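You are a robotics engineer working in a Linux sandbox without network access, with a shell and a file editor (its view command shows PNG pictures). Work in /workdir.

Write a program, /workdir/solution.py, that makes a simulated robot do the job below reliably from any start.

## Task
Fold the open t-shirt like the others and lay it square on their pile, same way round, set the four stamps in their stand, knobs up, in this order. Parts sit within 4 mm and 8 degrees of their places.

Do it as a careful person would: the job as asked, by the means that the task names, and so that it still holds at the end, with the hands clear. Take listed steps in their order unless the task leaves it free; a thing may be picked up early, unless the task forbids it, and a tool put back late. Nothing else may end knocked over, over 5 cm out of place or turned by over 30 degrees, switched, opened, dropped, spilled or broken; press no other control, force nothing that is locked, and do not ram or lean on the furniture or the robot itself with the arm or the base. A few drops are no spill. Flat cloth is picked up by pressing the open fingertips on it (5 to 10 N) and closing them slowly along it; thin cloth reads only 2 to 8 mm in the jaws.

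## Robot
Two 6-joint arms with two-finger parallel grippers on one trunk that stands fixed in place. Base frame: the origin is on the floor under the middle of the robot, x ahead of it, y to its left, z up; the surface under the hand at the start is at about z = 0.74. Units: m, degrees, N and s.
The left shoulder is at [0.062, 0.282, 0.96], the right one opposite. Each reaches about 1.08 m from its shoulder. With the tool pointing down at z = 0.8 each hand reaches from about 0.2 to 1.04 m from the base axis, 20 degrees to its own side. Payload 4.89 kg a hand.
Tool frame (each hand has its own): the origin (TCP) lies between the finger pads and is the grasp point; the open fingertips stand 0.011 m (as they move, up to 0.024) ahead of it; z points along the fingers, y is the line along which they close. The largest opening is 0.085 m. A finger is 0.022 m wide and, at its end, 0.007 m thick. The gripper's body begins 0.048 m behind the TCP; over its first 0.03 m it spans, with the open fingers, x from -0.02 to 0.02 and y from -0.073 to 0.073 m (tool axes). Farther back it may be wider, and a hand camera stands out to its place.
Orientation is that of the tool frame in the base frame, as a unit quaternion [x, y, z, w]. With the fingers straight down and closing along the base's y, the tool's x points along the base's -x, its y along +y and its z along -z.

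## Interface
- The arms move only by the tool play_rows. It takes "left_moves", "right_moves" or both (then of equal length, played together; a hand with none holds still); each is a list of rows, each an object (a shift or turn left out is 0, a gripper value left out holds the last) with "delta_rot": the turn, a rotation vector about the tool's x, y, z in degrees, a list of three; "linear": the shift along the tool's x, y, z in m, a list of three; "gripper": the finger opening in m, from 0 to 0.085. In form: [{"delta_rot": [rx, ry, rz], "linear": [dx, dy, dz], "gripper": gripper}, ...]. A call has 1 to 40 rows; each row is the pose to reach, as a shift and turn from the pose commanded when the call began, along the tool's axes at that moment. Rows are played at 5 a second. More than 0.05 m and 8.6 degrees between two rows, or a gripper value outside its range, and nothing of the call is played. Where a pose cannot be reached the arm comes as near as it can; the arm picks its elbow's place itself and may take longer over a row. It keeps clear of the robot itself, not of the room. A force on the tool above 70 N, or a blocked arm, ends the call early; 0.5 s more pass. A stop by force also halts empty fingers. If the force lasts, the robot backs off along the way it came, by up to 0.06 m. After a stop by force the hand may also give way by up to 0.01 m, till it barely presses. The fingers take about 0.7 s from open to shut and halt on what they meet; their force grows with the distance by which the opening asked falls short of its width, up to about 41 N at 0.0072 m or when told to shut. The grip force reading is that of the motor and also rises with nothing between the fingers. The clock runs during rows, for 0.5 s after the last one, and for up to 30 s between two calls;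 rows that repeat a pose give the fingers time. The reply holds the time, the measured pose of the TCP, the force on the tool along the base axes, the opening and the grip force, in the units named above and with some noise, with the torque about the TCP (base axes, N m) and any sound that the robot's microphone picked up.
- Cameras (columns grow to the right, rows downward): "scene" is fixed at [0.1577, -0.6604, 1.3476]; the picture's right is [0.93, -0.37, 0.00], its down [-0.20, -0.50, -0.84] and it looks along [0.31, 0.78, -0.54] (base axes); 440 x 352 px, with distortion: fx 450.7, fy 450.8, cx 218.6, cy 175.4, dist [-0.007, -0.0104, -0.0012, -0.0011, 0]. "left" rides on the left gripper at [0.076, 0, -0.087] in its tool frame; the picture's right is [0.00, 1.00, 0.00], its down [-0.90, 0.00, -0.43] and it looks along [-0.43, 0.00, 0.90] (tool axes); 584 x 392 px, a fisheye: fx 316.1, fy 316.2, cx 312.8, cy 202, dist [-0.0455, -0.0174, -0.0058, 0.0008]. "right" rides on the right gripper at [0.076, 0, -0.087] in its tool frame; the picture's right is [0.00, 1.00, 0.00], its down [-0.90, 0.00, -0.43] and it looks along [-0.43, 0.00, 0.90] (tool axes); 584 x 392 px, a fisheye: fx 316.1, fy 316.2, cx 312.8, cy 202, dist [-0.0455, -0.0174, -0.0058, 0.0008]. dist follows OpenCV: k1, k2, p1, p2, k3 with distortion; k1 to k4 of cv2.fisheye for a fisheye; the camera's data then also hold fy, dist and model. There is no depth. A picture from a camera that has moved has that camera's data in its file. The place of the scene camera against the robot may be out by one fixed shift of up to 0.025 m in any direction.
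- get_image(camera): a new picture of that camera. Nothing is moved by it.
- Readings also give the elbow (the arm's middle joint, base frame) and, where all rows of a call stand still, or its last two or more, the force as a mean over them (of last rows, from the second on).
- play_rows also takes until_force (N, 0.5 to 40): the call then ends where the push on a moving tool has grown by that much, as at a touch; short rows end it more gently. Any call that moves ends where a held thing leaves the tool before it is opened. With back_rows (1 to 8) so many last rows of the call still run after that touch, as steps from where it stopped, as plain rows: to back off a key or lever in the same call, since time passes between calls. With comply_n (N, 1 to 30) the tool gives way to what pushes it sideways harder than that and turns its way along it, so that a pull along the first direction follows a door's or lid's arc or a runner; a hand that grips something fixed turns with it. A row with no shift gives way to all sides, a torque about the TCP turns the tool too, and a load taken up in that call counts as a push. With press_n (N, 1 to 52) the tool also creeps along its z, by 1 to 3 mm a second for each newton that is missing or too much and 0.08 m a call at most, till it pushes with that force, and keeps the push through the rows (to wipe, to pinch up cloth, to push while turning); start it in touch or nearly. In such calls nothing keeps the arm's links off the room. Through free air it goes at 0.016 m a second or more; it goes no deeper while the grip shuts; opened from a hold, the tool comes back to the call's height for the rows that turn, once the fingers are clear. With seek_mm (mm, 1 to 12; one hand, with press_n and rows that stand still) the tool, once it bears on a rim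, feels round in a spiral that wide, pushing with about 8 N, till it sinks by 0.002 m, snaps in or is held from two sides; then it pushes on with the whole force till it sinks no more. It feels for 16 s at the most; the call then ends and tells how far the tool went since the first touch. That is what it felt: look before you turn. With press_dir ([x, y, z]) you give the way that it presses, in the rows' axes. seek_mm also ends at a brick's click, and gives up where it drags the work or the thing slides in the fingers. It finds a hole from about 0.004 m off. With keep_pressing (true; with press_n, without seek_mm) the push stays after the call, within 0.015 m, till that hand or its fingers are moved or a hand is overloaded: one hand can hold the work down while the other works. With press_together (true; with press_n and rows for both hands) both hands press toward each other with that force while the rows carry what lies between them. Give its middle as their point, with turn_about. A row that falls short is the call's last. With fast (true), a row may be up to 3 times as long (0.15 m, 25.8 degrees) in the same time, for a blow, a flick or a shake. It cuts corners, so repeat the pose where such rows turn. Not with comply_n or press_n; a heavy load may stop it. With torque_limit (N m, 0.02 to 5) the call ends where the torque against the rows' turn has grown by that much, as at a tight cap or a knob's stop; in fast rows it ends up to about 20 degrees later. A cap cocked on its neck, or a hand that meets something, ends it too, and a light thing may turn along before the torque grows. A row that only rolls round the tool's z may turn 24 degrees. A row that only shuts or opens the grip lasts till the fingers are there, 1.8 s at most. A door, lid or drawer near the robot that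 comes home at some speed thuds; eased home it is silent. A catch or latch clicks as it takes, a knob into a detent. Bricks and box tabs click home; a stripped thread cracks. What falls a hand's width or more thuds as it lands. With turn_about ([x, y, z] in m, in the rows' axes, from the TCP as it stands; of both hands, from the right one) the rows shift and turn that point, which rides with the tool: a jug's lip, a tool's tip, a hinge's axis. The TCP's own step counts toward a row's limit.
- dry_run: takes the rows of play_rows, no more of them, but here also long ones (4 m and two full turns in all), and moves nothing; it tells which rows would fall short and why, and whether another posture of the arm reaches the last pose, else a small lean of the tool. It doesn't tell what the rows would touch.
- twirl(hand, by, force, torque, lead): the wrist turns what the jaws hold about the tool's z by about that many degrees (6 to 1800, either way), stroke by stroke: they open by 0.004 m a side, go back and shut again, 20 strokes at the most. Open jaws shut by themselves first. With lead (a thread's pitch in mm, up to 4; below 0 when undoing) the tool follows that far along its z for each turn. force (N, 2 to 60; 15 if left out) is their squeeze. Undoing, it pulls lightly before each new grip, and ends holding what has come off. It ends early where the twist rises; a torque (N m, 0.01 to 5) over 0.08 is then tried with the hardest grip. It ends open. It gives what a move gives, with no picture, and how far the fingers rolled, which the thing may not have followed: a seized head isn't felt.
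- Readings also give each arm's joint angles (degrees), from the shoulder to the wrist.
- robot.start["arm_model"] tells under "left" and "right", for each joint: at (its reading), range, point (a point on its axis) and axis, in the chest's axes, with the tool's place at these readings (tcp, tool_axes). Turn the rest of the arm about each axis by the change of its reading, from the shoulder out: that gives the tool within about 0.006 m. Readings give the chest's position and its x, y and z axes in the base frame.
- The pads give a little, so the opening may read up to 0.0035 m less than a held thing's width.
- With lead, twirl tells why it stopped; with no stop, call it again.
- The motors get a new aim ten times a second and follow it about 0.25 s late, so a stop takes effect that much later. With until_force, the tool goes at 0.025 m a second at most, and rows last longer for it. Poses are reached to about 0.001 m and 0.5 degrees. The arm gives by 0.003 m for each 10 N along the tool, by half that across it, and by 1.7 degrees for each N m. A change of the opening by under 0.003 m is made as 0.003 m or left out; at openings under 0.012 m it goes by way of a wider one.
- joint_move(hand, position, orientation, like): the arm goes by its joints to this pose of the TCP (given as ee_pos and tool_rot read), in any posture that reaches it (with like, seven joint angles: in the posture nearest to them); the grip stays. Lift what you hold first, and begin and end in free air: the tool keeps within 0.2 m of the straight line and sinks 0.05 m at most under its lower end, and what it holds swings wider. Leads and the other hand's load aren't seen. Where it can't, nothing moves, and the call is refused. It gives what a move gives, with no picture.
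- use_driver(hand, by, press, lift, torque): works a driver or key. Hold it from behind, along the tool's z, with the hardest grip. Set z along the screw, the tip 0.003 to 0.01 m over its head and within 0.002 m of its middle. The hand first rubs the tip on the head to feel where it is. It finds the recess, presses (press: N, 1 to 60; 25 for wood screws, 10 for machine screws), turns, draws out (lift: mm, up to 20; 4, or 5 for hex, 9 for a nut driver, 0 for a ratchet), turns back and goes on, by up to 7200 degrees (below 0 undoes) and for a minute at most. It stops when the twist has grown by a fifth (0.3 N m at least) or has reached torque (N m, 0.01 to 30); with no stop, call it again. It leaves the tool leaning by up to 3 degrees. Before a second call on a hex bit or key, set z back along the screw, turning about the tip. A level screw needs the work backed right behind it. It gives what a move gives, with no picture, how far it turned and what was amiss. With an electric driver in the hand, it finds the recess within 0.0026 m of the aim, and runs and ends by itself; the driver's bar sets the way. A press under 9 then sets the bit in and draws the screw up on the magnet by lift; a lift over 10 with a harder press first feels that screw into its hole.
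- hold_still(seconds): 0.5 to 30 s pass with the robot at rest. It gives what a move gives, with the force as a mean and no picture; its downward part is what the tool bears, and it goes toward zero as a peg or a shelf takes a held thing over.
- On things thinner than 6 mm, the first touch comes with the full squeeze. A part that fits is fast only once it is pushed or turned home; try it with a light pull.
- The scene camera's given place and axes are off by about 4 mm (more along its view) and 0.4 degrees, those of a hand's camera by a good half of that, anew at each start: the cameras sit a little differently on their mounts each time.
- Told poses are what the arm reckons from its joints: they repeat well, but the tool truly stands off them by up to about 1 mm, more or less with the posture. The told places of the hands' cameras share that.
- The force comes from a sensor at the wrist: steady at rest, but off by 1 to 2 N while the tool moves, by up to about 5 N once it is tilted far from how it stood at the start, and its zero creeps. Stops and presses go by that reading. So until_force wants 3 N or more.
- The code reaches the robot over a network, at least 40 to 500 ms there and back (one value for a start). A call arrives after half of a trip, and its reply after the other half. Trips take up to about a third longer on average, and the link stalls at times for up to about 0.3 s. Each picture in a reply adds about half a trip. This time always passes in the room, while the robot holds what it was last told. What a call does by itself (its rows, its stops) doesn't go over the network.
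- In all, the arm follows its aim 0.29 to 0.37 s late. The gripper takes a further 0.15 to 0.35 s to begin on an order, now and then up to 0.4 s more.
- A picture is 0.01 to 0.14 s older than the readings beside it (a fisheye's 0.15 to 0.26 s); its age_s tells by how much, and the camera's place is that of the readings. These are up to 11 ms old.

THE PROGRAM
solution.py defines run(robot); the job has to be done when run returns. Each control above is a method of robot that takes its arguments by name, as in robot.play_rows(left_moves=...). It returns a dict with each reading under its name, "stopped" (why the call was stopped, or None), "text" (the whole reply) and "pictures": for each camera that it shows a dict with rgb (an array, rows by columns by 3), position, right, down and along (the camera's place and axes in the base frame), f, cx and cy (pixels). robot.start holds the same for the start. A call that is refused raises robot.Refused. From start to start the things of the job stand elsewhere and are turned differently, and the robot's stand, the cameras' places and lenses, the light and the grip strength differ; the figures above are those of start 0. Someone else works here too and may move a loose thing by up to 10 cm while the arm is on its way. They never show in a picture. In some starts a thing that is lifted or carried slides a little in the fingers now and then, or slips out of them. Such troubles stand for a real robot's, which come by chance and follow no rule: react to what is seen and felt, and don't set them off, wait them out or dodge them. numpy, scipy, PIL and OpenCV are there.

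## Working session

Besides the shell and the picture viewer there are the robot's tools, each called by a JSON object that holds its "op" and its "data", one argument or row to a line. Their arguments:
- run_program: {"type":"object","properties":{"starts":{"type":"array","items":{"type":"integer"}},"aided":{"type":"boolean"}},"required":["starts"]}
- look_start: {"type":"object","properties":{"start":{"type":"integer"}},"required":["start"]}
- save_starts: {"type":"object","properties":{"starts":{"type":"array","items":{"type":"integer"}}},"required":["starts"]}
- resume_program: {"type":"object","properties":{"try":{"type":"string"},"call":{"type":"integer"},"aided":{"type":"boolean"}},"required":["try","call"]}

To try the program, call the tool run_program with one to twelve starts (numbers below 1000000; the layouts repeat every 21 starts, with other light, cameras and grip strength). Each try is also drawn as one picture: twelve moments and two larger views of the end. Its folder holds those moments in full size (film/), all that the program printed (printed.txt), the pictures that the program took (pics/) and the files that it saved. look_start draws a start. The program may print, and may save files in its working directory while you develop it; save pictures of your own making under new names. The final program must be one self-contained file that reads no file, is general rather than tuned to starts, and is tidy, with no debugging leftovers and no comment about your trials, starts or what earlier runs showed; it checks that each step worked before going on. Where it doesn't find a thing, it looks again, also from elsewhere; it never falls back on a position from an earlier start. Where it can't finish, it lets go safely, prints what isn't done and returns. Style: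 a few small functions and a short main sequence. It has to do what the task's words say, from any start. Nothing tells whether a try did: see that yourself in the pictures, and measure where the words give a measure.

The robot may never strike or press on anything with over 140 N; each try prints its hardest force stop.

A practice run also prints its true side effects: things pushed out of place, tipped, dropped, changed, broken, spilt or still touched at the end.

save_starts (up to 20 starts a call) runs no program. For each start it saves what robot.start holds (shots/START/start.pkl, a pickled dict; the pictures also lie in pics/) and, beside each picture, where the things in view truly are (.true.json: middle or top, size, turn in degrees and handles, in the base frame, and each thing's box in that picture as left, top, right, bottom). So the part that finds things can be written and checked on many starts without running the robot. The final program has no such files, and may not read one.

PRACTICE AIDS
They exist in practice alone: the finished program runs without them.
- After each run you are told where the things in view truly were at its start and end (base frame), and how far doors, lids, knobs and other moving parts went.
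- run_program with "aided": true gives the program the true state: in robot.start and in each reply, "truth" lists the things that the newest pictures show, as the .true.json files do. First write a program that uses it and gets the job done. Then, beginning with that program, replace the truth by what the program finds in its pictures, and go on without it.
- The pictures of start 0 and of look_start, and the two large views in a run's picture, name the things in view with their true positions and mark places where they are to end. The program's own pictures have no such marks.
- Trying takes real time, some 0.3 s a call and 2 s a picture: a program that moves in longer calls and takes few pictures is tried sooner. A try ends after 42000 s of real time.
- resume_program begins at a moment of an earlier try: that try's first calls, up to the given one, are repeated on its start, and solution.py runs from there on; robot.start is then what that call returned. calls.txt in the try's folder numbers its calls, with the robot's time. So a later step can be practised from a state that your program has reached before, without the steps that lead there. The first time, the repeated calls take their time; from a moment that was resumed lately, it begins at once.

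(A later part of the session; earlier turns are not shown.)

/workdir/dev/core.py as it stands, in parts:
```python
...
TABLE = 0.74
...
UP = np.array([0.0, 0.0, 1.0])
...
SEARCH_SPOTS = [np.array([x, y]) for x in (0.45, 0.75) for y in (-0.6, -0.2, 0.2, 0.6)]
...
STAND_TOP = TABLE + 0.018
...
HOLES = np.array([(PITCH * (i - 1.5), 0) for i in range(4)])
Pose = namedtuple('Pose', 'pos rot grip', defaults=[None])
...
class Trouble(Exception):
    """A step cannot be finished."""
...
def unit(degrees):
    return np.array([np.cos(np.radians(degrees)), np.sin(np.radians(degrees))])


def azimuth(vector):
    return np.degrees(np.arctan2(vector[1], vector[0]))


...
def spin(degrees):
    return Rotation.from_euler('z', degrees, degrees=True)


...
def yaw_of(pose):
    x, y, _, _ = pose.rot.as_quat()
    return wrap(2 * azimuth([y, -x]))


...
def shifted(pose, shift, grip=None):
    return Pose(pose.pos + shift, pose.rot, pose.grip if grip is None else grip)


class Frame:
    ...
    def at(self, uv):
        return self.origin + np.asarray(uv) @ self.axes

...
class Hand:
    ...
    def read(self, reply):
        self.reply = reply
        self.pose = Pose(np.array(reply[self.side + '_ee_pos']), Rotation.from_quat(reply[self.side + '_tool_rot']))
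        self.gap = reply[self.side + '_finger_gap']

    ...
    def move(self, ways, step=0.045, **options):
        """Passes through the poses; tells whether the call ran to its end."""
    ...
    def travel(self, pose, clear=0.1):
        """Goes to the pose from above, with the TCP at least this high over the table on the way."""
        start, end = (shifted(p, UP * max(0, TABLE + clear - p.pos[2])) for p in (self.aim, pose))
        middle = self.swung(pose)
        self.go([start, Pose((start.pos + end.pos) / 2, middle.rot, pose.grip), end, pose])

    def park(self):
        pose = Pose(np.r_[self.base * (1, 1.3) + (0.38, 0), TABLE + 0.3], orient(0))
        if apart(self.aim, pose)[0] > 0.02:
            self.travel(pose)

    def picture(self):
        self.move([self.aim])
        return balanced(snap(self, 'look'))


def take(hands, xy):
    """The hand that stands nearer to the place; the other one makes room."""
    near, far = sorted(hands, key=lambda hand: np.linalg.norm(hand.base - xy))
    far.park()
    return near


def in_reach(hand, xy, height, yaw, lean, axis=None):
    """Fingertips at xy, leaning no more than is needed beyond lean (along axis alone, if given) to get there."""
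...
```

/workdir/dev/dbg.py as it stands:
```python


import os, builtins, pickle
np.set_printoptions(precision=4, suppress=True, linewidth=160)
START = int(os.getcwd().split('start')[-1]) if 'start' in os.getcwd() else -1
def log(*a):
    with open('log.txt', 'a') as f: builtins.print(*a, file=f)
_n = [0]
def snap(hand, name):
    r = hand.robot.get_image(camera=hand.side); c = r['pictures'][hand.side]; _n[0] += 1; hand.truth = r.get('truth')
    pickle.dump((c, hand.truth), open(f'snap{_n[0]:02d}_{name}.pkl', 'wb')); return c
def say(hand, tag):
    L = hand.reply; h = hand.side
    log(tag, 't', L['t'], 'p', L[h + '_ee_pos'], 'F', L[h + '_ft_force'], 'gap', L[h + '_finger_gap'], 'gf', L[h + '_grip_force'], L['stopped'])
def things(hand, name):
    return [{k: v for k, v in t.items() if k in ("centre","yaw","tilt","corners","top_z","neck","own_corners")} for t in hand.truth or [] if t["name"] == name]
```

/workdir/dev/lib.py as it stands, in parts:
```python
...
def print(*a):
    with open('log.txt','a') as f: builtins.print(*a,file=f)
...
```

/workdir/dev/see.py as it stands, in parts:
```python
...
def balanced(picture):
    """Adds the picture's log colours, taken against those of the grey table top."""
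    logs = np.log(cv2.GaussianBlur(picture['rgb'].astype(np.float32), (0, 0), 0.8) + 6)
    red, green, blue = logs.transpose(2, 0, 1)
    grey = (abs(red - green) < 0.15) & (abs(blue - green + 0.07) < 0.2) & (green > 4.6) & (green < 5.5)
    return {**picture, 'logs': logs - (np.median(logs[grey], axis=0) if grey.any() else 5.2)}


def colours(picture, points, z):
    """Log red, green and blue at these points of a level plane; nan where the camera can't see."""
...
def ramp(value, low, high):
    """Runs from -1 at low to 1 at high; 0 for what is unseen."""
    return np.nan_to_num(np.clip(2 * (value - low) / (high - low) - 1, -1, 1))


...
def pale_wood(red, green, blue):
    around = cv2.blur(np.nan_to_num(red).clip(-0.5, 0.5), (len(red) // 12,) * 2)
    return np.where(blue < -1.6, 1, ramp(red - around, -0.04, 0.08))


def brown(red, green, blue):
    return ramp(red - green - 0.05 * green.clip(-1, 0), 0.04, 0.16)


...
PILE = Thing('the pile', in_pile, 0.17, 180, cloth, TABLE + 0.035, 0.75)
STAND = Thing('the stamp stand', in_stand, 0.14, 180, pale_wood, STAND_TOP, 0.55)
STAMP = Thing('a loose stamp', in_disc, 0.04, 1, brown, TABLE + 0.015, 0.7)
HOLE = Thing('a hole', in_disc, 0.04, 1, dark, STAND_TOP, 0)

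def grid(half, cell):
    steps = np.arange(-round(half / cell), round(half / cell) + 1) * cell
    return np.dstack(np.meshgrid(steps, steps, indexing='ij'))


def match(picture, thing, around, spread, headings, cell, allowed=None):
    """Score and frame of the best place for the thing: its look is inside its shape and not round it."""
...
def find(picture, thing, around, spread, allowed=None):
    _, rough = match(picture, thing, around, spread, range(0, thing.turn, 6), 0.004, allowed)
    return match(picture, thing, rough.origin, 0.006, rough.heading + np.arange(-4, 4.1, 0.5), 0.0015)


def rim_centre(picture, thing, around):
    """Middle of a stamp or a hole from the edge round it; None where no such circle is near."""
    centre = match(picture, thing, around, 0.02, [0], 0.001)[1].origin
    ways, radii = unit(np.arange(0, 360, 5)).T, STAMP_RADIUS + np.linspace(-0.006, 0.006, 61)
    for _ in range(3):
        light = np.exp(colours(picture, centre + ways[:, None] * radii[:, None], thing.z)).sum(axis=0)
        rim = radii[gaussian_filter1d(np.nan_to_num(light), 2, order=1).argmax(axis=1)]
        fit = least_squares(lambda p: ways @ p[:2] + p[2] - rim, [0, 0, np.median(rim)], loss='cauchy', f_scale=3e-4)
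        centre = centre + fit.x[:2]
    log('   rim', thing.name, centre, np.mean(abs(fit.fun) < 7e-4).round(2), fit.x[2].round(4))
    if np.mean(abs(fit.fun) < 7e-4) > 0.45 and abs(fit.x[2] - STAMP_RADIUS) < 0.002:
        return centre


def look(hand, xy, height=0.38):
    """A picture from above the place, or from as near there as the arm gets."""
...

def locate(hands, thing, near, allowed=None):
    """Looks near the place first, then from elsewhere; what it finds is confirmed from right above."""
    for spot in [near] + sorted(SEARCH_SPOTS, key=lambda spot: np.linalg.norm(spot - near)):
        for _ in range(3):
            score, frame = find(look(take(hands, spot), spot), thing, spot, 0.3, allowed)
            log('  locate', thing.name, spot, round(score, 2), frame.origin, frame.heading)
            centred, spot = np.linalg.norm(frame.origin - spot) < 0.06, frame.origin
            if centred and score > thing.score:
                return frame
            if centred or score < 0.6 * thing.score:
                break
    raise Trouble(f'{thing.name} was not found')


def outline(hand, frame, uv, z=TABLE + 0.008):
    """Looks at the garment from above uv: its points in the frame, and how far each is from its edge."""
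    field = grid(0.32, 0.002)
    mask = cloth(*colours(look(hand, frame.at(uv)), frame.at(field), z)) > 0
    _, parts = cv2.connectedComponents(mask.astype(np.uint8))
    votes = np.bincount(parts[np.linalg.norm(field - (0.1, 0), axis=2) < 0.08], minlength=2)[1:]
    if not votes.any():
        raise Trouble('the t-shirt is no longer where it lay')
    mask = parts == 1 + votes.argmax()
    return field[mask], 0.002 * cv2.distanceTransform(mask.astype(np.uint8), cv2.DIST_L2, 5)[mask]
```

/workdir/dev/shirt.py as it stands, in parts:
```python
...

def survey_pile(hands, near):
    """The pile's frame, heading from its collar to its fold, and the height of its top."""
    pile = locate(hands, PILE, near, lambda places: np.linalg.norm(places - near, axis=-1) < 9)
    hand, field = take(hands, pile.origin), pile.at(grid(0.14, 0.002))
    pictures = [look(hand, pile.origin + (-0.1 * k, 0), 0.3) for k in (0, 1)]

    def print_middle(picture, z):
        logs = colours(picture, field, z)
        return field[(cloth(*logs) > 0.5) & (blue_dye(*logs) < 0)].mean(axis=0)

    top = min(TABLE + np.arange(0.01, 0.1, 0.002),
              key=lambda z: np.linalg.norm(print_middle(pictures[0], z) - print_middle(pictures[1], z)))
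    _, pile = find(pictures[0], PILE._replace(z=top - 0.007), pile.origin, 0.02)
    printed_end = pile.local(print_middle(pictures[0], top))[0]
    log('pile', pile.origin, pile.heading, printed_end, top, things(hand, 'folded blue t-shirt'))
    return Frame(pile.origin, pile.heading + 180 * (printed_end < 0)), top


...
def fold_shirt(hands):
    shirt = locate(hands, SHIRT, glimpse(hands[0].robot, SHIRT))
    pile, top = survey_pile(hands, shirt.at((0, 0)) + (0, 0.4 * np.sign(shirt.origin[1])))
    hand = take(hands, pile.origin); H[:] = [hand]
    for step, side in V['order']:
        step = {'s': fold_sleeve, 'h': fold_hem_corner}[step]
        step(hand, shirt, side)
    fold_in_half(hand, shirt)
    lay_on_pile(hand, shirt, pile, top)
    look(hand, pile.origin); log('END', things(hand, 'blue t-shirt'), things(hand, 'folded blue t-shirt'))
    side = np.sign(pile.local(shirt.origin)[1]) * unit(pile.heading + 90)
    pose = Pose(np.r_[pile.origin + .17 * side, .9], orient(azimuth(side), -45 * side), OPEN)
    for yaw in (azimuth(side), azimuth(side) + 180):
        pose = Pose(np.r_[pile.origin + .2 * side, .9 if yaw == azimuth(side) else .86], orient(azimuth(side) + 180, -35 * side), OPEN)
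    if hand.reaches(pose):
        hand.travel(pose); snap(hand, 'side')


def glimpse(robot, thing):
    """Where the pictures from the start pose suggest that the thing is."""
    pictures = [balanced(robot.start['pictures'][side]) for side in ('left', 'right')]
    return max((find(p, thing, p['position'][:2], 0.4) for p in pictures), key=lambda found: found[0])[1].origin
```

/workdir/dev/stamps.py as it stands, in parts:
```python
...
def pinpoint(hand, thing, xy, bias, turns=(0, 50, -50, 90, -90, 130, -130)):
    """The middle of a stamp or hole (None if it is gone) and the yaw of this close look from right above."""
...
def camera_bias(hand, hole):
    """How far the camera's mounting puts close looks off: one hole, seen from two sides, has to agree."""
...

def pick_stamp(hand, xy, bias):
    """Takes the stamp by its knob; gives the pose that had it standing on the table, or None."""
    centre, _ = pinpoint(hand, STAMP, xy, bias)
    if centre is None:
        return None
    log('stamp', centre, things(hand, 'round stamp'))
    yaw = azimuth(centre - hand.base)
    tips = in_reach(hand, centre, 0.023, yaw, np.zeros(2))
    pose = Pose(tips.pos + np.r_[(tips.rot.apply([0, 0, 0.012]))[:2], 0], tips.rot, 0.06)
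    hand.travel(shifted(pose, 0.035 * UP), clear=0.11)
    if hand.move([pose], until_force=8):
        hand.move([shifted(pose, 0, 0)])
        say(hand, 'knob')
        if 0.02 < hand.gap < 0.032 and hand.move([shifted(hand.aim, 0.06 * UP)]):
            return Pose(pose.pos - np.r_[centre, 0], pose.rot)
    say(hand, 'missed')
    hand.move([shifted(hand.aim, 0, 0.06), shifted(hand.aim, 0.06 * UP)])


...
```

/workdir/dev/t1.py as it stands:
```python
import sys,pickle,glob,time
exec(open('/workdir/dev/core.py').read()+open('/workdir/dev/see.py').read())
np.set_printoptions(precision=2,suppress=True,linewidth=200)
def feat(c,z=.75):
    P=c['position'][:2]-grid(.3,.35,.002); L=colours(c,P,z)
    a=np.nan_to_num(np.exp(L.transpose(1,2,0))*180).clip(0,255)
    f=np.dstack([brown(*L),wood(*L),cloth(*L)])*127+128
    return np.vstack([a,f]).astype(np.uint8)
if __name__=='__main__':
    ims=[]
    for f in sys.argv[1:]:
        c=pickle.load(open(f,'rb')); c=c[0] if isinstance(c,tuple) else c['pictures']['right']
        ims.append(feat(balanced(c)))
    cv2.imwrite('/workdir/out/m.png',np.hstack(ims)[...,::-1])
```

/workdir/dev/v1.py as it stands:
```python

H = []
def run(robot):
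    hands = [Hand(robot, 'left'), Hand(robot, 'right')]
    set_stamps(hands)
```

```bash
cd /workdir; for s in 0 11; do echo == $s; grep -vE '^(  reach|  File|    [a-z~^]|Trace|t:|left_|right_)' runs/010_start$s/log.txt | cut -c1-150 | head -42; done;  for s in 18 17; do echo == $s; grep -E 'locate|Trouble' runs/010_start$s/log.txt | cut -c1-120 | head -14; done
```

```text
== 0
  locate the stamp stand [0.5649 0.1474] 0.85 [0.5634 0.1489] 90.0
   rim a hole [0.5654 0.121 ] 1.0 0.0238
   rim a hole [0.5631 0.1222] 1.0 0.0237
bias [ 0.0001 -0.0014]
  locate a loose stamp [0.5634 0.1489] 0.72 [ 0.4059 -0.0526] -4.0
  locate a loose stamp [ 0.4059 -0.0526] 0.83 [0.3299 0.1074] -4.0
  locate a loose stamp [0.3299 0.1074] 0.85 [0.3164 0.2409] -4.0
  locate a loose stamp [0.45 0.2 ] 0.87 [0.318 0.24 ] -4.0
  locate a loose stamp [0.318 0.24 ] 0.76 [0.3155 0.2425] -4.0
   rim a hole [0.5639 0.0648] 1.0 0.0237
hole [0.5646 0.066 ] [{'centre': [0.565, 0.15, 0.749], 'yaw': -90.0, 'tilt': 0}]
   rim a loose stamp [0.3184 0.2409] 0.81 0.0232
stamp [0.3191 0.2421] [{'centre': [0.33, 0.109, 0.763], 'yaw': 72.0, 'tilt': 0}, {'centre': [0.319, 0.242, 0.763], 'yaw': 2.0, 'tilt': 0}, {'centre': 
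knob t 55.8 p [0.3181, 0.2421, 0.7866] F [0.0, 0.3, 0.3] gap 0.0255 gf 41.3 None
lowered t 62.0 p [0.5651, 0.066, 0.7927] F [0.5, 0.4, 0.0] gap 0.0255 gf 40.6 stopped in row 2 (left hand): the force on the tool changed by as much a
[0.0005 0.     0.0007]
  locate a loose stamp [0.5634 0.1489] 0.71 [ 0.4059 -0.0526] -4.0
  locate a loose stamp [ 0.4059 -0.0526] 0.85 [0.3299 0.1074] -4.0
  locate a loose stamp [0.3299 0.1074] 0.77 [0.3259 0.1089] -4.0
   rim a hole [0.5642 0.1208] 1.0 0.0237
hole [0.5649 0.122 ] [{'centre': [0.565, 0.15, 0.749], 'yaw': -90.0, 'tilt': 0}]
   rim a loose stamp [0.3287 0.1078] 0.74 0.0232
stamp [0.3297 0.1087] [{'centre': [0.33, 0.109, 0.763], 'yaw': 72.0, 'tilt': 0}, {'centre': [0.566, 0.066, 0.769], 'yaw': 2.0, 'tilt': 0}, {'centre': 
knob t 95.7 p [0.3289, 0.1095, 0.7861] F [0.3, 0.4, 0.4] gap 0.0255 gf 40.7 None
lowered t 101.7 p [0.5647, 0.1222, 0.792] F [0.6, -0.4, -0.2] gap 0.0255 gf 41.1 stopped in row 2 (left hand): the force on the tool changed by as muc
[-0.0002  0.0002  0.    ]
  locate a loose stamp [0.5634 0.1489] 0.71 [ 0.4059 -0.0541] -4.0
  locate a loose stamp [ 0.4059 -0.0541] 0.7 [ 0.4059 -0.0541] -4.0
   rim a hole [0.5644 0.1769] 1.0 0.0237
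hole [0.5649 0.1781] [{'centre': [0.565, 0.15, 0.749], 'yaw': -90.0, 'tilt': 0}]
  locate a loose stamp [0.5634 0.1489] 0.72 [ 0.4059 -0.0526] -4.0
  locate a loose stamp [ 0.4059 -0.0526] 0.7 [ 0.4059 -0.0541] -4.0
   rim a hole [0.5643 0.1768] 1.0 0.0237
hole [0.5648 0.1781] [{'centre': [0.565, 0.15, 0.749], 'yaw': -90.0, 'tilt': 0}]
  locate a loose stamp [0.5634 0.1489] 0.71 [ 0.4059 -0.0526] -4.0
  locate a loose stamp [ 0.4059 -0.0526] 0.7 [ 0.4059 -0.0541] -4.0
  locate a loose stamp [0.45 0.2 ] 0.66 [ 0.406  -0.0495] -4.0
  locate a loose stamp [ 0.406  -0.0495] 0.68 [ 0.406  -0.0535] -4.0
  locate a loose stamp [0.75 0.2 ] 0.5 [0.722 0.08 ] -4.0
  locate a loose stamp [0.722 0.08 ] 0.51 [0.722  0.0855] -4.0
  locate a loose stamp [ 0.45 -0.2 ] 0.72 [ 0.406  -0.0535] -4.0
  locate a loose stamp [ 0.406  -0.0535] 0.68 [ 0.406  -0.0535] -4.0
== 11
  locate the stamp stand [0.5682 0.1468] 0.83 [0.5617 0.1493] 90.5
   rim a hole [0.5625 0.1213] 1.0 0.0236
   rim a hole [0.565 0.123] 1.0 0.0236
bias [-0.0015  0.0007]
  locate a loose stamp [0.5617 0.1493] 0.81 [0.3882 0.0813] -4.0
  locate a loose stamp [0.3882 0.0813] 0.84 [0.3682 0.1613] -4.0
  locate a loose stamp [0.3682 0.1613] 0.83 [0.3267 0.2678] -4.0
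  locate a loose stamp [0.45 0.2 ] 0.9 [0.326 0.268] -4.0
  locate a loose stamp [0.326 0.268] 0.71 [0.326  0.2695] -4.0
   rim a hole [0.5632 0.067 ] 1.0 0.0237
hole [0.564  0.0656] [{'centre': [0.565, 0.15, 0.749], 'yaw': -90.0, 'tilt': 0}]
   rim a loose stamp [0.3286 0.2681] 0.82 0.0231
stamp [0.3295 0.2668] [{'centre': [0.33, 0.267, 0.763], 'yaw': 78.0, 'tilt': 0}, {'centre': [0.392, 0.081, 0.763], 'yaw': 101.0, 'tilt': 0}, {'centre'
knob t 57.8 p [0.3284, 0.2671, 0.7866] F [0.2, -0.1, 0.3] gap 0.0255 gf 20.7 None
lowered t 64.7 p [0.5643, 0.0656, 0.8025] F [0.2, -0.3, -0.4] gap 0.0255 gf 20.5 stopped in row 2 (left hand): the force on the tool changed by as muc
[0.0003 0.     0.0105]
seek t 82.8 p [0.558, 0.0706, 0.7889] F [0.9, -6.7, 8.7] gap 0.0252 gf 20.5 None
[-0.006   0.005  -0.0031] t: 82.8
  locate a loose stamp [0.5617 0.1493] 0.8 [0.3882 0.0813] -4.0
  locate a loose stamp [0.3882 0.0813] 0.84 [0.3682 0.1613] -4.0
  locate a loose stamp [0.3682 0.1613] 0.74 [0.3667 0.1628] -4.0
   rim a hole [0.559  0.1259] 1.0 0.0237
hole [0.5599 0.1245] [{'centre': [0.561, 0.153, 0.749], 'yaw': -91.0, 'tilt': 0}]
   rim a loose stamp [0.37   0.1617] 0.86 0.023
stamp [0.3707 0.1602] [{'centre': [0.56, 0.07, 0.769], 'yaw': 79.0, 'tilt': 0}, {'centre': [0.392, 0.081, 0.763], 'yaw': 101.0, 'tilt': 0}, {'centre':
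knob t 113.9 p [0.3702, 0.1638, 0.7839] F [0.0, 0.5, 0.8] gap 0.0252 gf 20.8 None
lowered t 120.6 p [0.5603, 0.1241, 0.8014] F [-0.3, -0.3, 0.9] gap 0.0252 gf 21.2 stopped in row 2 (left hand): the force on the tool changed by as mu
[ 0.0004 -0.0004  0.0094]
seek t 133.1 p [0.5576, 0.1256, 0.7891] F [-0.1, 0.4, 1.3] gap 0.0252 gf 20.6 stopped in row 2 (left hand): it sank and bears again, or is held from t
[-0.0023  0.0011 -0.0029] t: 133.1
  locate a loose stamp [0.5617 0.1493] 0.81 [0.3882 0.0813] -4.0
  locate a loose stamp [0.3882 0.0813] 0.75 [0.3882 0.0828] -4.0
   rim a hole [0.5596 0.1811] 1.0 0.0237
hole [0.5606 0.1798] [{'centre': [0.561, 0.152, 0.749], 'yaw': -91.0, 'tilt': 0}]
   rim a loose stamp [0.3903 0.0823] 0.88 0.023
stamp [0.3908 0.0808] [{'centre': [0.559, 0.069, 0.769], 'yaw': 78.0, 'tilt': 0}, {'centre': [0.392, 0.081, 0.763], 'yaw': 101.0, 'tilt': 0}, {'centre
knob t 160.7 p [0.3907, 0.0812, 0.786] F [-0.2, 0.3, 1.1] gap 0.0255 gf 20.6 None
lowered t 167.7 p [0.5608, 0.1798, 0.7919] F [0.4, 0.3, 1.3] gap 0.0255 gf 20.9 stopped in row 2 (left hand): the force on the tool changed by as much
[ 0.0002 -0.     -0.0001]
  locate a loose stamp [0.5617 0.1493] 0.57 [0.4377 0.2388] -4.0
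  locate a loose stamp [0.4377 0.2388] 0.67 [0.4352 0.2438] -4.0
  locate a loose stamp [0.45 0.2 ] 0.51 [0.437 0.242] -4.0
== 18
  locate the stamp stand [0.8598 0.2627] 0.73 [0.8638 0.1522] 89.5
  locate the stamp stand [0.8638 0.1522] 0.78 [0.8638 0.1507] 89.5
  locate a loose stamp [0.8638 0.1507] 0.71 [0.7228 0.0522] -4.0
  locate a loose stamp [0.7228 0.0522] 0.87 [0.6563 0.2322] -4.0
  locate a loose stamp [0.6563 0.2322] 0.62 [0.6538 0.2347] -4.0
  locate a loose stamp [0.75 0.2 ] 0.84 [0.6565 0.2335] -4.0
  locate a loose stamp [0.6565 0.2335] 0.64 [0.655  0.2335] -4.0
  locate a loose stamp [ 0.75 -0.2 ] 0.79 [0.722 0.048] -4.0
  locate a loose stamp [0.722 0.048] 0.86 [0.6565 0.232 ] -4.0
  locate a loose stamp [0.6565 0.232 ] 0.65 [0.654  0.2345] -4.0
  locate a loose stamp [0.45 0.2 ] 0.36 [0.7115 0.052 ] -4.0
  locate a loose stamp [0.75 0.6 ] 0.36 [0.705  0.3625] -4.0
  locate a loose stamp [ 0.45 -0.2 ] 0.64 [0.7205 0.048 ] -4.0
  locate a loose stamp [0.7205 0.048 ] 0.86 [0.6565 0.232 ] -4.0
== 17
  locate the stamp stand [ 0.6829 -0.1522] 0.81 [ 0.6829 -0.1522] 90.0
  locate a loose stamp [ 0.6829 -0.1522] 0.83 [ 0.8694 -0.1082] -4.0
  locate a loose stamp [ 0.8694 -0.1082] 0.9 [ 0.9214 -0.1897] -4.0
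  locate a loose stamp [ 0.9214 -0.1897] 0.75 [ 0.9214 -0.1897] -4.0
  locate a loose stamp [ 0.6829 -0.1522] 0.83 [ 0.8694 -0.1082] -4.0
  locate a loose stamp [ 0.8694 -0.1082] 0.77 [ 0.9439 -0.0737] -4.0
  locate a loose stamp [ 0.9439 -0.0737] 0.74 [ 0.9439 -0.0752] -4.0
  locate a loose stamp [ 0.6829 -0.1522] 0.83 [ 0.8694 -0.1082] -4.0
  locate a loose stamp [ 0.8694 -0.1082] 0.69 [ 0.8694 -0.1097] -4.0
  locate a loose stamp [ 0.75 -0.2 ] 0.72 [ 0.87  -0.108] -4.0
  locate a loose stamp [ 0.87  -0.108] 0.69 [ 0.87   -0.1095] -4.0
  locate a loose stamp [ 0.45 -0.2 ] 0.46 [ 0.4085 -0.0065] -4.0
  locate a loose stamp [ 0.4085 -0.0065] 0.51 [ 0.5325 -0.196 ] -4.0
  locate a loose stamp [ 0.5325 -0.196 ] 0.75 [ 0.8385 -0.0065] -4.0
```

```bash
cd /workdir; cat > dev/t4.py <<'EOF'
exec(open('/workdir/dev/t1.py').read().split('def feat')[0])
def log(*a): pass
rows=[]
for f in sorted(glob.glob('runs/010*/snap*')):
    c,T=pickle.load(open(f,'rb'))
    if c['position'][2]<1.05: continue
    c=balanced(c)
    for t in T:
        p=np.array(t['centre'][:2])
        if t['name']=='round stamp' and t['centre'][2]<.765 and np.linalg.norm(p-c['position'][:2])<.17:
            rows.append((match(c,STAMP,p,.008,[0],.002)[0],c,p))
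rows.sort(key=lambda r:r[0]); print(len(rows),np.percentile([r[0] for r in rows],[0,5,25,50]))
ims=[]
for sc,c,p in rows[:36:3]:
    L=colours(c,p+grid(.04,.0007),.755); a=np.nan_to_num(np.exp(L.transpose(1,2,0))*180).clip(0,255)
    ims.append(np.vstack([a,np.dstack([brown(*L)*127+128]*3)]))
cv2.imwrite('out/m.png',np.hstack(ims)[...,::-1].astype(np.uint8))
EOF
python3 dev/t4.py
```

```text
148 [0.   0.51 0.63 0.7 ]
```

View /workdir/out/m.png

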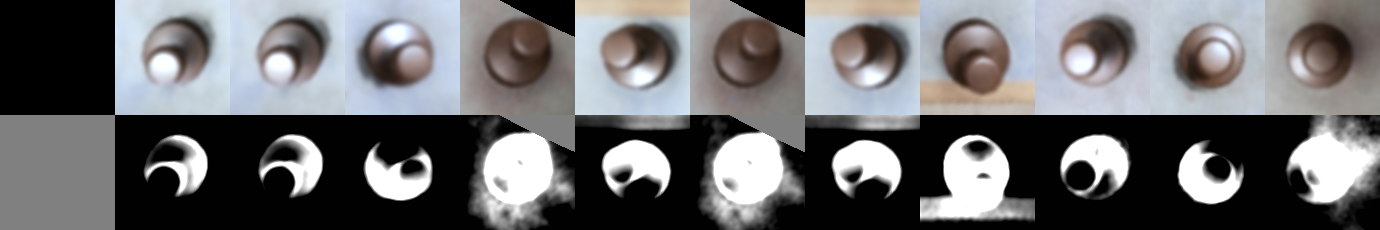

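```bash
cd /workdir; python3 - <<'EOF'
s=open('dev/see.py').read()
a=s.index("def locate("); b=s.index("def outline(")
s=s[:a]+'''def glimpse(robot, thing, allowed=None):
    """Where the pictures from the start pose suggest that the thing is."""
    pictures = [balanced(robot.start['pictures'][side]) for side in ('left', 'right')]
    found = [find(picture, thing, picture['position'][:2], 0.45, allowed) for picture in pictures]
    return max(found, key=lambda scored: scored[0])[1].origin


def sightings(hands, thing, near, allowed=None):
    """Places where the thing seems to be, looking from above near and then from elsewhere."""
    for spot in [near] + sorted(SEARCH_SPOTS, key=lambda spot: np.linalg.norm(spot - near)):
        if min(np.linalg.norm(spot - hand.base) for hand in hands) < 1:
            score, frame = find(look(take(hands, spot), spot), thing, spot, 0.3, allowed)
            log('  sighting', thing.name, spot, round(score, 2), frame.origin, frame.heading)
            if score > 0.65 * thing.score:
                yield frame, score > thing.score and np.linalg.norm(frame.origin - spot) < 0.06


def locate(hands, thing, near, allowed=None):
    """The thing's frame, as seen from right above it."""
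    for frame, sure in sightings(hands, thing, near, allowed):
        if not sure:
            score, frame = find(look(take(hands, frame.origin), frame.origin), thing, frame.origin, 0.12, allowed)
            log('  confirm', round(score, 2), frame.origin, frame.heading)
            sure = score > thing.score
        if sure:
            return frame
    raise Trouble(f'{thing.name} was not found')


'''+s[b:]
s=s.replace("""    centre = match(picture, thing, around, 0.02, [0], 0.001)[1].origin
""","""    score, frame = match(picture, thing, around, 0.02, [0], 0.001)
    centre = frame.origin
""").replace("log('   rim', thing.name, centre,","log('   rim', thing.name, round(score, 2), centre,")
s=s.replace("if np.mean(abs(fit.fun) < 7e-4) > 0.45 and","if score > thing.score / 2 and np.mean(abs(fit.fun) < 7e-4) > 0.45 and")
s=s.replace("ramp(red - green - 0.05 * green.clip(-1, 0), 0.04, 0.16)","ramp(red - green - 0.05 * green.clip(-1, 0), 0.03, 0.2)")
s=s.replace("brown, TABLE + 0.015, 0.7)","brown, TABLE + 0.015, 0.65)").replace("dark, STAND_TOP, 0)","dark, STAND_TOP, 0.05)")
s=s.replace("np.where(blue < -1.6, 1,","np.where((blue < -1.6) & (red < -1.5), 1,")
open('dev/see.py','w').write(s)
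s=open('dev/core.py').read()
s=s.replace("""    near, far = sorted(hands, key=lambda hand: np.linalg.norm(hand.base - xy))
    far.park()
    return near
""","""    nearest, *others = sorted(hands, key=lambda hand: np.linalg.norm(hand.base - xy))
    for other in others:
        other.park()
    return nearest
""")
s=s.replace("""    def picture(self):
        self.move([self.aim])
""","""    def settle(self):
        \"\"\"Lets the arm come to rest; later moves are reckoned from where it then stands.\"\"\"
        self.move([self.aim])
        self.aim = self.pose

    def picture(self):
        self.settle()
""")
open('dev/core.py','w').write(s)
s=open('dev/shirt.py').read()
s=s[:s.index("\n\ndef glimpse")]+"\n"
s=s.replace("def survey_pile(hands, near):","def survey_pile(hands, shirt):").replace("""    pile = locate(hands, PILE, near, lambda places: np.linalg.norm(places - near, axis=-1) < 9)
""","""    def beside_shirt(places):
        return np.linalg.norm(places - shirt.origin, axis=-1) > 0.3

    pile = locate(hands, PILE, glimpse(hands[0].robot, PILE, beside_shirt), beside_shirt)
""").replace("survey_pile(hands, shirt.at((0, 0)) + (0, 0.4 * np.sign(shirt.origin[1])))","survey_pile(hands, shirt)")
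open('dev/shirt.py','w').write(s)
s=open('dev/stamps.py').read()
s=s[:s.index("def pick_stamp")]+'''def pick_stamp(hand, centre):
    """Takes the stamp by its knob; gives the hand's pose from the middle of the stamp's foot, or None."""
    tips = in_reach(hand, centre, 0.023, azimuth(centre - hand.base), np.zeros(2))
    pose = shifted(tips, tips.rot.apply([0, 0, 0.012]) * (1, 1, 0), 0.06)
    hand.travel(shifted(pose, 0.03 * UP), clear=0.11)
    hand.settle()
    if hand.move([pose], until_force=8) and hand.move([shifted(pose, 0, 0)]) and holds_knob(hand):
        say(hand, 'knob')
        offset, closing = hand.pose.pos - np.r_[centre, TABLE], unit(yaw_of(hand.pose) + 90)
        return Pose(offset - np.r_[closing * (offset[:2] @ closing), 0], hand.pose.rot)
    say(hand, 'missed')
    let_go(hand)


def holds_knob(hand):
    return 0.02 < hand.gap < 0.032


def let_go(hand):
    hand.move([shifted(hand.aim, 0, 0.055)])
    hand.move([shifted(hand.aim, 0.05 * UP)])


def lower_stamp(hand, hold, xy, floor):
    """Lowers the held stamp at xy till it bears, feeling round if that is on a rim; tells if it got down."""
    turn = spin(azimuth(xy - hand.base) - yaw_of(hold))
    down = Pose(turn.apply(hold.pos) + np.r_[xy, floor], turn * hold.rot)
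    hand.travel(shifted(down, 0.024 * UP), clear=0.11)
    hand.settle()
    hand.move([shifted(down, 0.02 * UP), shifted(down, -0.003 * UP)], until_force=4)
    say(hand, 'lowered'); log(hand.pose.pos - down.pos)
    if holds_knob(hand) and hand.pose.pos[2] > down.pos[2] + 0.004:
        hand.move([hand.aim] * 2, press_n=8, seek_mm=4, press_dir=down.rot.inv().apply(-UP).tolist())
        say(hand, 'seek'); log(hand.pose.pos - down.pos)
    return hand.pose.pos[2] < down.pos[2] + 0.004


def move_stamp(hand, stamp, hole, bias):
    """Brings the stamp to the hole, or back to where it stood if it does not go in."""
    hold = pick_stamp(hand, stamp)
    if hold is None:
        return
    try:
        hole, _ = pinpoint(hand, HOLE, hole, bias)
        log('hole', hole, things(hand, 'stamp stand'))
        if hole is None or not lower_stamp(hand, hold, hole, HOLE_FLOOR):
            lower_stamp(hand, hold, stamp, TABLE)
    except Trouble as trouble:
        log('TROUBLE', trouble); say(hand, 'lost')
        if holds_knob(hand):
            lower_stamp(hand, hold, stamp, TABLE)
    let_go(hand)


def next_stamp(hand, stand, filled, bias):
    """The middle of a stamp that is not in the stand yet."""
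    taken = list(filled)

    def loose(places):
        distances = [np.linalg.norm(places - place, axis=-1) for place in taken]
        return (np.linalg.norm(places - stand.origin, axis=-1) < 0.45) & np.all(np.greater(distances, 0.035), axis=0)

    for frame, _ in sightings([hand], STAMP, stand.origin, loose):
        centre, _ = pinpoint(hand, STAMP, frame.origin, bias)
        if centre is not None:
            log('stamp', centre, [t for t in things(hand, 'round stamp') if np.linalg.norm(t['centre'][:2] - centre) < .03])
            return centre
        taken.append(frame.origin)
    raise Trouble('a stamp was not found')


def set_stamps(hands):
    stand = locate(hands, STAND, glimpse(hands[0].robot, STAND))
    hand = take(hands, stand.origin)
    bias = camera_bias(hand, stand.at(HOLES[1]))
    log('bias', bias)
    for _ in range(12):
        stand = locate([hand], STAND, stand.origin)
        picture, filled, free = look(hand, stand.origin), [], []
        for hole in stand.at(HOLES):
            score = brown(*colours(picture, hole + grid(0.016, 0.002), STAND_TOP + 0.01)).mean()
            log('   fill', round(score, 2))
            (filled if score > -0.3 else free).append(hole)
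        if not free:
            log('END', things(hand, 'round stamp'), things(hand, 'stamp stand'))
            return
        move_stamp(hand, next_stamp(hand, stand, filled, bias), free[0], bias)
    raise Trouble('the stand is not full')
'''
open('dev/stamps.py','w').write(s)
s=open('dev/core.py').read().replace("PITCH = ","HOLE_FLOOR = TABLE + 0.006\nPITCH = ",1)
open('dev/core.py','w').write(s)
EOF
dev/mk.sh core.py see.py shirt.py stamps.py dbg.py v1.py tail.py
```

```text
(no output)
```

{"op": "run_program", "data": {
  "starts": [21,26,39,38,32,9,8,2],
  "aided": true
}}

```text
start 21: the program ran to its end; ended at 155 s after 145 calls; force stops 0; side effects: none; picture: runs/011_start21/film.png
truly, at the start (base frame, m): blue t-shirt middle [0.506, -0.25, 0.742], its own corners (two of the hem, then the upper outer ends) [[0.283, -0.428, 0.742], [0.266, -0.096, 0.742], [0.608, 0.008, 0.743], [0.634, -0.496, 0.743]], the middle of its top edge [0.709, -0.239, 0.742], 100% lying open; round stamp middle [0.33, 0.109, 0.763], turned 72.0 degrees; round stamp middle [0.319, 0.242, 0.763], turned 2.0 degrees; round stamp middle [0.407, -0.052, 0.763], turned -17.0 degrees; round stamp middle [0.457, 0.216, 0.763], turned 17.0 degrees; stamp stand middle [0.565, 0.15, 0.749], turned -90.0 degrees; napkin middle [0.88, -0.26, 0.741], its own corners [[1.044, -0.128, 0.741], [0.748, -0.097, 0.742], [0.722, -0.392, 0.741], [1.008, -0.422, 0.741]], 99% lying open; kit case middle [0.855, 0.11, 0.757], turned 90.0 degrees; hexagonal resist block middle [0.75, -0.545, 0.758], turned 107.0 degrees
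truly, at the end (base frame, m): blue t-shirt middle [0.506, -0.25, 0.742], its own corners (two of the hem, then the upper outer ends) [[0.283, -0.428, 0.742], [0.266, -0.096, 0.742], [0.608, 0.008, 0.743], [0.634, -0.496, 0.743]], the middle of its top edge [0.709, -0.239, 0.742], 100% lying open; round stamp middle [0.565, 0.177, 0.769], turned 96.0 degrees; round stamp middle [0.565, 0.234, 0.769], turned 20.0 degrees; round stamp middle [0.565, 0.066, 0.769], turned 2.0 degrees; round stamp middle [0.565, 0.121, 0.769], turned 13.0 degrees; stamp stand middle [0.565, 0.15, 0.749], turned -90.0 degrees; folded blue t-shirt middle [0.465, -0.621, 0.771], turned -98.0 degrees; folded blue t-shirt middle [0.464, -0.624, 0.75], turned -100.0 degrees; kit case middle [0.855, 0.11, 0.757], turned 90.0 degrees; hexagonal resist block middle [0.75, -0.545, 0.758], turned 107.0 degrees

start 26: the program ran to its end; ended at 184 s after 174 calls; force stops 0; side effects: none; picture: runs/011_start26/film.png
truly, at the start (base frame, m): blue t-shirt middle [0.744, 0.2, 0.742], its own corners (two of the hem, then the upper outer ends) [[0.966, 0.378, 0.742], [0.984, 0.046, 0.742], [0.642, -0.058, 0.743], [0.616, 0.446, 0.743]], the middle of its top edge [0.541, 0.189, 0.742], 100% lying open; round stamp middle [0.837, -0.062, 0.763], turned 48.0 degrees; round stamp middle [0.89, -0.214, 0.763], turned 178.0 degrees; round stamp middle [0.901, -0.299, 0.763], turned -14.0 degrees; round stamp middle [0.958, -0.092, 0.763], turned -167.0 degrees; stamp stand middle [0.685, -0.2, 0.749], turned 90.0 degrees; kit case middle [0.395, -0.16, 0.757], turned -90.0 degrees; hexagonal resist block middle [0.5, 0.495, 0.758], turned -73.0 degrees; napkin middle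 [0.37, 0.21, 0.741], its own corners [[0.206, 0.077, 0.741], [0.502, 0.047, 0.742], [0.528, 0.342, 0.741], [0.242, 0.372, 0.741]], 99% lying open; folded blue t-shirt middle [0.773, 0.59, 0.771], turned 75.0 degrees; folded blue t-shirt middle [0.775, 0.587, 0.75], turned 72.0 degrees; blue indigo pot middle [0.425, 0.495, 0.766], turned -90.0 degrees
truly, at the end (base frame, m): blue t-shirt middle [0.744, 0.2, 0.742], its own corners (two of the hem, then the upper outer ends) [[0.966, 0.378, 0.742], [0.984, 0.046, 0.742], [0.642, -0.058, 0.743], [0.616, 0.446, 0.743]], the middle of its top edge [0.541, 0.189, 0.742], 100% lying open; round stamp middle [0.683, -0.23, 0.769], turned 44.0 degrees; round stamp middle [0.683, -0.285, 0.769], turned 177.0 degrees; round stamp middle [0.683, -0.173, 0.769], turned -2.0 degrees; round stamp middle [0.958, -0.092, 0.763], turned -167.0 degrees; stamp stand middle [0.683, -0.201, 0.749], turned 90.0 degrees; kit case middle [0.395, -0.16, 0.757], turned -90.0 degrees; blue indigo pot middle [0.425, 0.495, 0.766], turned -90.0 degrees; red madder pot middle [0.387, 0.575, 0.766], turned -90.0 degrees; square resist block middle [0.462, 0.575, 0.758], turned -73.0 degrees; hexagonal resist block middle [0.5, 0.495, 0.758], turned -73.0 degrees; triangular resist block middle [0.356, 0.497, 0.758], turned -73.0 degrees; purple logwood pot middle [0.312, 0.575, 0.766], turned -90.0 degrees; yellow weld pot middle [0.275, 0.495, 0.766], turned -90.0 degrees; napkin middle [0.37, 0.21, 0.741], its own corners [[0.206, 0.077, 0.741], [0.502, 0.047, 0.742], [0.528, 0.342, 0.741], [0.242, 0.372, 0.741]], 99% lying open; folded blue t-shirt middle [0.773, 0.59, 0.771], turned 75.0 degrees
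EXC

start 39: the program ran to its end; ended at 226 s after 213 calls; force stops 0; side effects: none; picture: runs/011_start39/film.png
truly, at the start (base frame, m): blue t-shirt middle [0.806, -0.25, 0.742], its own corners (two of the hem, then the upper outer ends) [[0.583, -0.428, 0.742], [0.566, -0.096, 0.742], [0.908, 0.008, 0.743], [0.934, -0.496, 0.743]], the middle of its top edge [1.009, -0.239, 0.742], 100% lying open; round stamp middle [0.771, 0.147, 0.763], turned -76.0 degrees; round stamp middle [0.657, 0.232, 0.763], turned -23.0 degrees; round stamp middle [0.722, 0.048, 0.763], turned -4.0 degrees; round stamp middle [0.6, 0.093, 0.763], turned -89.0 degrees; stamp stand middle [0.865, 0.15, 0.749], turned -90.0 degrees
truly, at the end (base frame, m): blue t-shirt middle [0.806, -0.25, 0.742], its own corners (two of the hem, then the upper outer ends) [[0.583, -0.428, 0.742], [0.566, -0.096, 0.742], [0.908, 0.008, 0.743], [0.934, -0.496, 0.743]], the middle of its top edge [1.009, -0.239, 0.742], 100% lying open; round stamp middle [0.849, 0.077, 0.769], turned -85.0 degrees; round stamp middle [0.873, 0.188, 0.769], turned -21.0 degrees; round stamp middle [0.861, 0.132, 0.769], turned 1.0 degrees; round stamp middle [0.888, 0.242, 0.769], turned -67.0 degrees; stamp stand middle [0.868, 0.16, 0.749], turned -103.0 degrees; kit case middle [1.155, 0.11, 0.757], turned 90.0 degrees

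start 38: the program ran to its end; ended at 548 s after 492 calls; force stops 0; side effects: dk case was pushed out of place; picture: runs/011_start38/film.png
truly, at the start (base frame, m): blue t-shirt middle [0.744, 0.25, 0.742], its own corners (two of the hem, then the upper outer ends) [[0.966, 0.428, 0.742], [0.984, 0.096, 0.742], [0.642, -0.008, 0.743], [0.616, 0.496, 0.743]], the middle of its top edge [0.541, 0.239, 0.742], 100% lying open; round stamp middle [0.871, -0.106, 0.763], turned 81.0 degrees; round stamp middle [0.946, -0.071, 0.763], turned -66.0 degrees; round stamp middle [0.923, -0.187, 0.763], turned -144.0 degrees; round stamp middle [0.842, -0.003, 0.763], turned 104.0 degrees; stamp stand middle [0.685, -0.15, 0.749], turned 90.0 degrees; napkin middle [0.37, 0.26, 0.741], its own corners [[0.206, 0.127, 0.741], [0.502, 0.097, 0.742], [0.528, 0.392, 0.741], [0.242, 0.422, 0.741]], 99% lying open; hexagonal resist block middle [0.5, 0.545, 0.758], turned -73.0 degrees; kit case middle [0.395, -0.11, 0.757], turned -90.0 degrees; blue indigo pot middle [0.425, 0.545, 0.766], turned -90.0 degrees
truly, at the end (base frame, m): blue t-shirt middle [0.744, 0.25, 0.742], its own corners (two of the hem, then the upper outer ends) [[0.966, 0.428, 0.742], [0.984, 0.096, 0.742], [0.642, -0.008, 0.743], [0.616, 0.496, 0.743]], the middle of its top edge [0.541, 0.239, 0.742], 100% lying open; round stamp middle [0.684, -0.234, 0.769], turned 76.0 degrees; round stamp middle [0.946, -0.071, 0.763], turned -66.0 degrees; round stamp middle [0.685, -0.179, 0.769], turned -138.0 degrees; round stamp middle [0.842, -0.003, 0.763], turned 104.0 degrees; kit case middle [0.425, -0.154, 0.757], turned -87.0 degrees; stamp stand middle [0.685,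 -0.15, 0.749], turned 90.0 degrees; blue indigo pot middle [0.425, 0.545, 0.766], turned -90.0 degrees; hexagonal resist block middle [0.5, 0.545, 0.758], turned -73.0 degrees; red madder pot middle [0.387, 0.625, 0.766], turned -90.0 degrees; square resist block middle [0.462, 0.625, 0.758], turned -73.0 degrees; triangular resist block middle [0.356, 0.547, 0.758], turned -73.0 degrees; purple logwood pot middle [0.312, 0.625, 0.766], turned -90.0 degrees; yellow weld pot middle [0.275, 0.545, 0.766], turned -90.0 degrees; napkin middle [0.37, 0.26, 0.741], its own corners [[0.206, 0.127, 0.741], [0.502, 0.097, 0.742], [0.528, 0.392, 0.741], [0.242, 0.422, 0.741]], 99% lying open; folded blue t-shirt middle [0.776, 0.65, 0.771], turned 77.0 degrees
EXC

start 32: the program ran to its end; ended at 146 s after 149 calls; force stops 0; side effects: none; picture: runs/011_start32/film.png
truly, at the start (base frame, m): blue t-shirt middle [0.506, -0.25, 0.742], its own corners (two of the hem, then the upper outer ends) [[0.283, -0.428, 0.742], [0.266, -0.096, 0.742], [0.608, 0.008, 0.743], [0.634, -0.496, 0.743]], the middle of its top edge [0.709, -0.239, 0.742], 100% lying open; round stamp middle [0.33, 0.267, 0.763], turned 78.0 degrees; round stamp middle [0.392, 0.081, 0.763], turned 101.0 degrees; round stamp middle [0.371, 0.16, 0.763], turned -15.0 degrees; round stamp middle [0.44, 0.239, 0.763], turned -103.0 degrees; stamp stand middle [0.565, 0.15, 0.749], turned -90.0 degrees; kit case middle [0.855, 0.11, 0.757], turned 90.0 degrees; napkin middle [0.88, -0.26, 0.741], its own corners [[1.044, -0.128, 0.741], [0.748, -0.097, 0.742], [0.722, -0.392, 0.741], [1.008, -0.422, 0.741]], 99% lying open
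truly, at the end (base frame, m): blue t-shirt middle [0.506, -0.25, 0.742], its own corners (two of the hem, then the upper outer ends) [[0.283, -0.428, 0.742], [0.266, -0.096, 0.742], [0.608, 0.008, 0.743], [0.634, -0.496, 0.743]], the middle of its top edge [0.709, -0.239, 0.742], 100% lying open; round stamp middle [0.565, 0.234, 0.769], turned 87.0 degrees; round stamp middle [0.566, 0.066, 0.769], turned 111.0 degrees; round stamp middle [0.566, 0.122, 0.769], turned -6.0 degrees; round stamp middle [0.565, 0.179, 0.769], turned -103.0 degrees; stamp stand middle [0.565, 0.15, 0.749], turned -90.0 degrees; folded blue t-shirt middle [0.524, -0.636, 0.771], turned -109.0 degrees; folded blue t-shirt middle [0.522, -0.631, 0.75], turned -111.0 degrees; kit case middle [0.855, 0.11, 0.757], turned 90.0 degrees; hexagonal resist block middle [0.75, -0.545, 0.758], turned 107.0 degrees

start 9: the program ran to its end; ended at 161 s after 156 calls; force stops 0; side effects: none; picture: runs/011_start9/film.png
truly, at the start (base frame, m): blue t-shirt middle [0.744, 0.25, 0.742], its own corners (two of the hem, then the upper outer ends) [[0.966, 0.428, 0.742], [0.984, 0.096, 0.742], [0.642, -0.008, 0.743], [0.616, 0.496, 0.743]], the middle of its top edge [0.541, 0.239, 0.742], 100% lying open; round stamp middle [0.874, 0.031, 0.763], turned -140.0 degrees; round stamp middle [0.849, -0.147, 0.763], turned 6.0 degrees; round stamp middle [0.84, -0.058, 0.763], turned 106.0 degrees; round stamp middle [0.955, -0.162, 0.763], turned -105.0 degrees; kit case middle [0.395, -0.11, 0.757], turned -90.0 degrees; stamp stand middle [0.685, -0.15, 0.749], turned 90.0 degrees; hexagonal resist block middle [0.5, 0.545, 0.758], turned -73.0 degrees; blue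 indigo pot middle [0.425, 0.545, 0.766], turned -90.0 degrees; folded blue t-shirt middle [0.776, 0.655, 0.771], turned 98.0 degrees
truly, at the end (base frame, m): blue t-shirt middle [0.744, 0.25, 0.742], its own corners (two of the hem, then the upper outer ends) [[0.966, 0.428, 0.742], [0.984, 0.096, 0.742], [0.642, -0.008, 0.743], [0.616, 0.496, 0.743]], the middle of its top edge [0.541, 0.239, 0.742], 100% lying open; round stamp middle [0.684, -0.121, 0.769], turned -144.0 degrees; round stamp middle [0.685, -0.234, 0.769], turned 3.0 degrees; round stamp middle [0.685, -0.178, 0.769], turned 102.0 degrees; round stamp middle [0.685, -0.066, 0.769], turned -91.0 degrees; blue indigo pot middle [0.425, 0.545, 0.766], turned -90.0 degrees; stamp stand middle [0.685, -0.15, 0.749], turned 90.0 degrees; hexagonal resist block middle [0.5, 0.545, 0.758], turned -73.0 degrees; red madder pot middle [0.387, 0.625, 0.766], turned -90.0 degrees; square resist block middle [0.462, 0.625, 0.758], turned -73.0 degrees; triangular resist block middle [0.356, 0.547, 0.758], turned -73.0 degrees; purple logwood pot middle [0.312, 0.625, 0.766], turned -90.0 degrees; yellow weld pot middle [0.275, 0.545, 0.766], turned -90.0 degrees; kit case middle [0.395, -0.11, 0.757], turned -90.0 degrees; napkin middle [0.37, 0.26, 0.741], its own corners [[0.206, 0.127, 0.741], [0.502, 0.097, 0.742], [0.528, 0.392, 0.741], [0.242, 0.422, 0.741]], 99% lying open; folded blue t-shirt middle [0.776, 0.655, 0.771], turned 98.0 degrees

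start 8: the program ran to its end; ended at 148 s after 141 calls; force stops 0; side effects: none; picture: runs/011_start8/film.png
truly, at the start (base frame, m): blue t-shirt middle [0.506, -0.25, 0.742], its own corners (two of the hem, then the upper outer ends) [[0.283, -0.428, 0.742], [0.266, -0.096, 0.742], [0.608, 0.008, 0.743], [0.634, -0.496, 0.743]], the middle of its top edge [0.709, -0.239, 0.742], 100% lying open; round stamp middle [0.372, 0.023, 0.763], turned 159.0 degrees; round stamp middle [0.34, 0.112, 0.763], turned -35.0 degrees; round stamp middle [0.453, 0.128, 0.763], turned 5.0 degrees; round stamp middle [0.429, 0.231, 0.763], turned -81.0 degrees; stamp stand middle [0.565, 0.15, 0.749], turned -90.0 degrees; napkin middle [0.88, -0.26, 0.741], its own corners [[1.044, -0.128, 0.741], [0.748, -0.097, 0.742], [0.722, -0.392, 0.741], [1.008, -0.422, 0.741]], 99% lying open; kit case middle [0.855, 0.11, 0.757], turned 90.0 degrees; hexagonal resist block middle [0.75, -0.545, 0.758], turned 107.0 degrees
truly, at the end (base frame, m): blue t-shirt middle [0.506, -0.25, 0.742], its own corners (two of the hem, then the upper outer ends) [[0.283, -0.428, 0.742], [0.266, -0.096, 0.742], [0.608, 0.008, 0.743], [0.634, -0.496, 0.743]], the middle of its top edge [0.709, -0.239, 0.742], 100% lying open; round stamp middle [0.565, 0.065, 0.769], turned 176.0 degrees; round stamp middle [0.565, 0.178, 0.769], turned -13.0 degrees; round stamp middle [0.565, 0.121, 0.769], turned 11.0 degrees; round stamp middle [0.565, 0.233, 0.769], turned -74.0 degrees; stamp stand middle [0.565, 0.15, 0.749], turned -90.0 degrees; folded blue t-shirt middle [0.437, -0.609, 0.771], turned -80.0 degrees; folded blue t-shirt middle [0.437, -0.6, 0.75], turned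 -83.0 degrees; kit case middle [0.855, 0.11, 0.757], turned 90.0 degrees; hexagonal resist block middle [0.75, -0.545, 0.758], turned 107.0 degrees

start 2: the program ran to its end; ended at 163 s after 152 calls; force stops 0; side effects: none; picture: runs/011_start2/film.png
truly, at the start (base frame, m): blue t-shirt middle [0.744, 0.15, 0.742], its own corners (two of the hem, then the upper outer ends) [[0.966, 0.328, 0.742], [0.984, -0.004, 0.742], [0.642, -0.108, 0.743], [0.616, 0.396, 0.743]], the middle of its top edge [0.541, 0.139, 0.742], 100% lying open; round stamp middle [0.922, -0.083, 0.763], turned -154.0 degrees; round stamp middle [0.78, -0.139, 0.763], turned 20.0 degrees; round stamp middle [0.857, -0.17, 0.763], turned -144.0 degrees; round stamp middle [0.873, -0.365, 0.763], turned 126.0 degrees; napkin middle [0.37, 0.16, 0.741], its own corners [[0.206, 0.027, 0.741], [0.502, -0.003, 0.742], [0.528, 0.292, 0.741], [0.242, 0.322, 0.741]], 99% lying open; kit case middle [0.395, -0.21, 0.757], turned -90.0 degrees; stamp stand middle [0.685, -0.25, 0.749], turned 90.0 degrees; hexagonal resist block middle [0.5, 0.445, 0.758], turned -73.0 degrees; blue indigo pot middle [0.425, 0.445, 0.766], turned -90.0 degrees
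truly, at the end (base frame, m): blue t-shirt middle [0.744, 0.15, 0.742], its own corners (two of the hem, then the upper outer ends) [[0.966, 0.328, 0.742], [0.984, -0.004, 0.742], [0.642, -0.108, 0.743], [0.616, 0.396, 0.743]], the middle of its top edge [0.541, 0.139, 0.742], 100% lying open; round stamp middle [0.685, -0.222, 0.769], turned -157.0 degrees; round stamp middle [0.685, -0.278, 0.769], turned 11.0 degrees; round stamp middle [0.685, -0.335, 0.769], turned -153.0 degrees; round stamp middle [0.685, -0.166, 0.769], turned 144.0 degrees; stamp stand middle [0.685, -0.25, 0.749], turned 90.0 degrees; red madder pot middle [0.387, 0.525, 0.766], turned -90.0 degrees; square resist block middle [0.462, 0.525, 0.758], turned -73.0 degrees; blue indigo pot middle [0.425, 0.445, 0.766], turned -90.0 degrees; purple logwood pot middle [0.312, 0.525, 0.766], turned -90.0 degrees; hexagonal resist block middle [0.5, 0.445, 0.758], turned -73.0 degrees; triangular resist block middle [0.356, 0.447, 0.758], turned -73.0 degrees; yellow weld pot middle [0.275, 0.445, 0.766], turned -90.0 degrees; folded blue t-shirt middle [0.739, 0.531, 0.771], turned 77.0 degrees; kit case middle [0.395, -0.21, 0.757], turned -90.0 degrees; folded blue t-shirt middle [0.741, 0.53, 0.75], turned 75.0 degrees
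```

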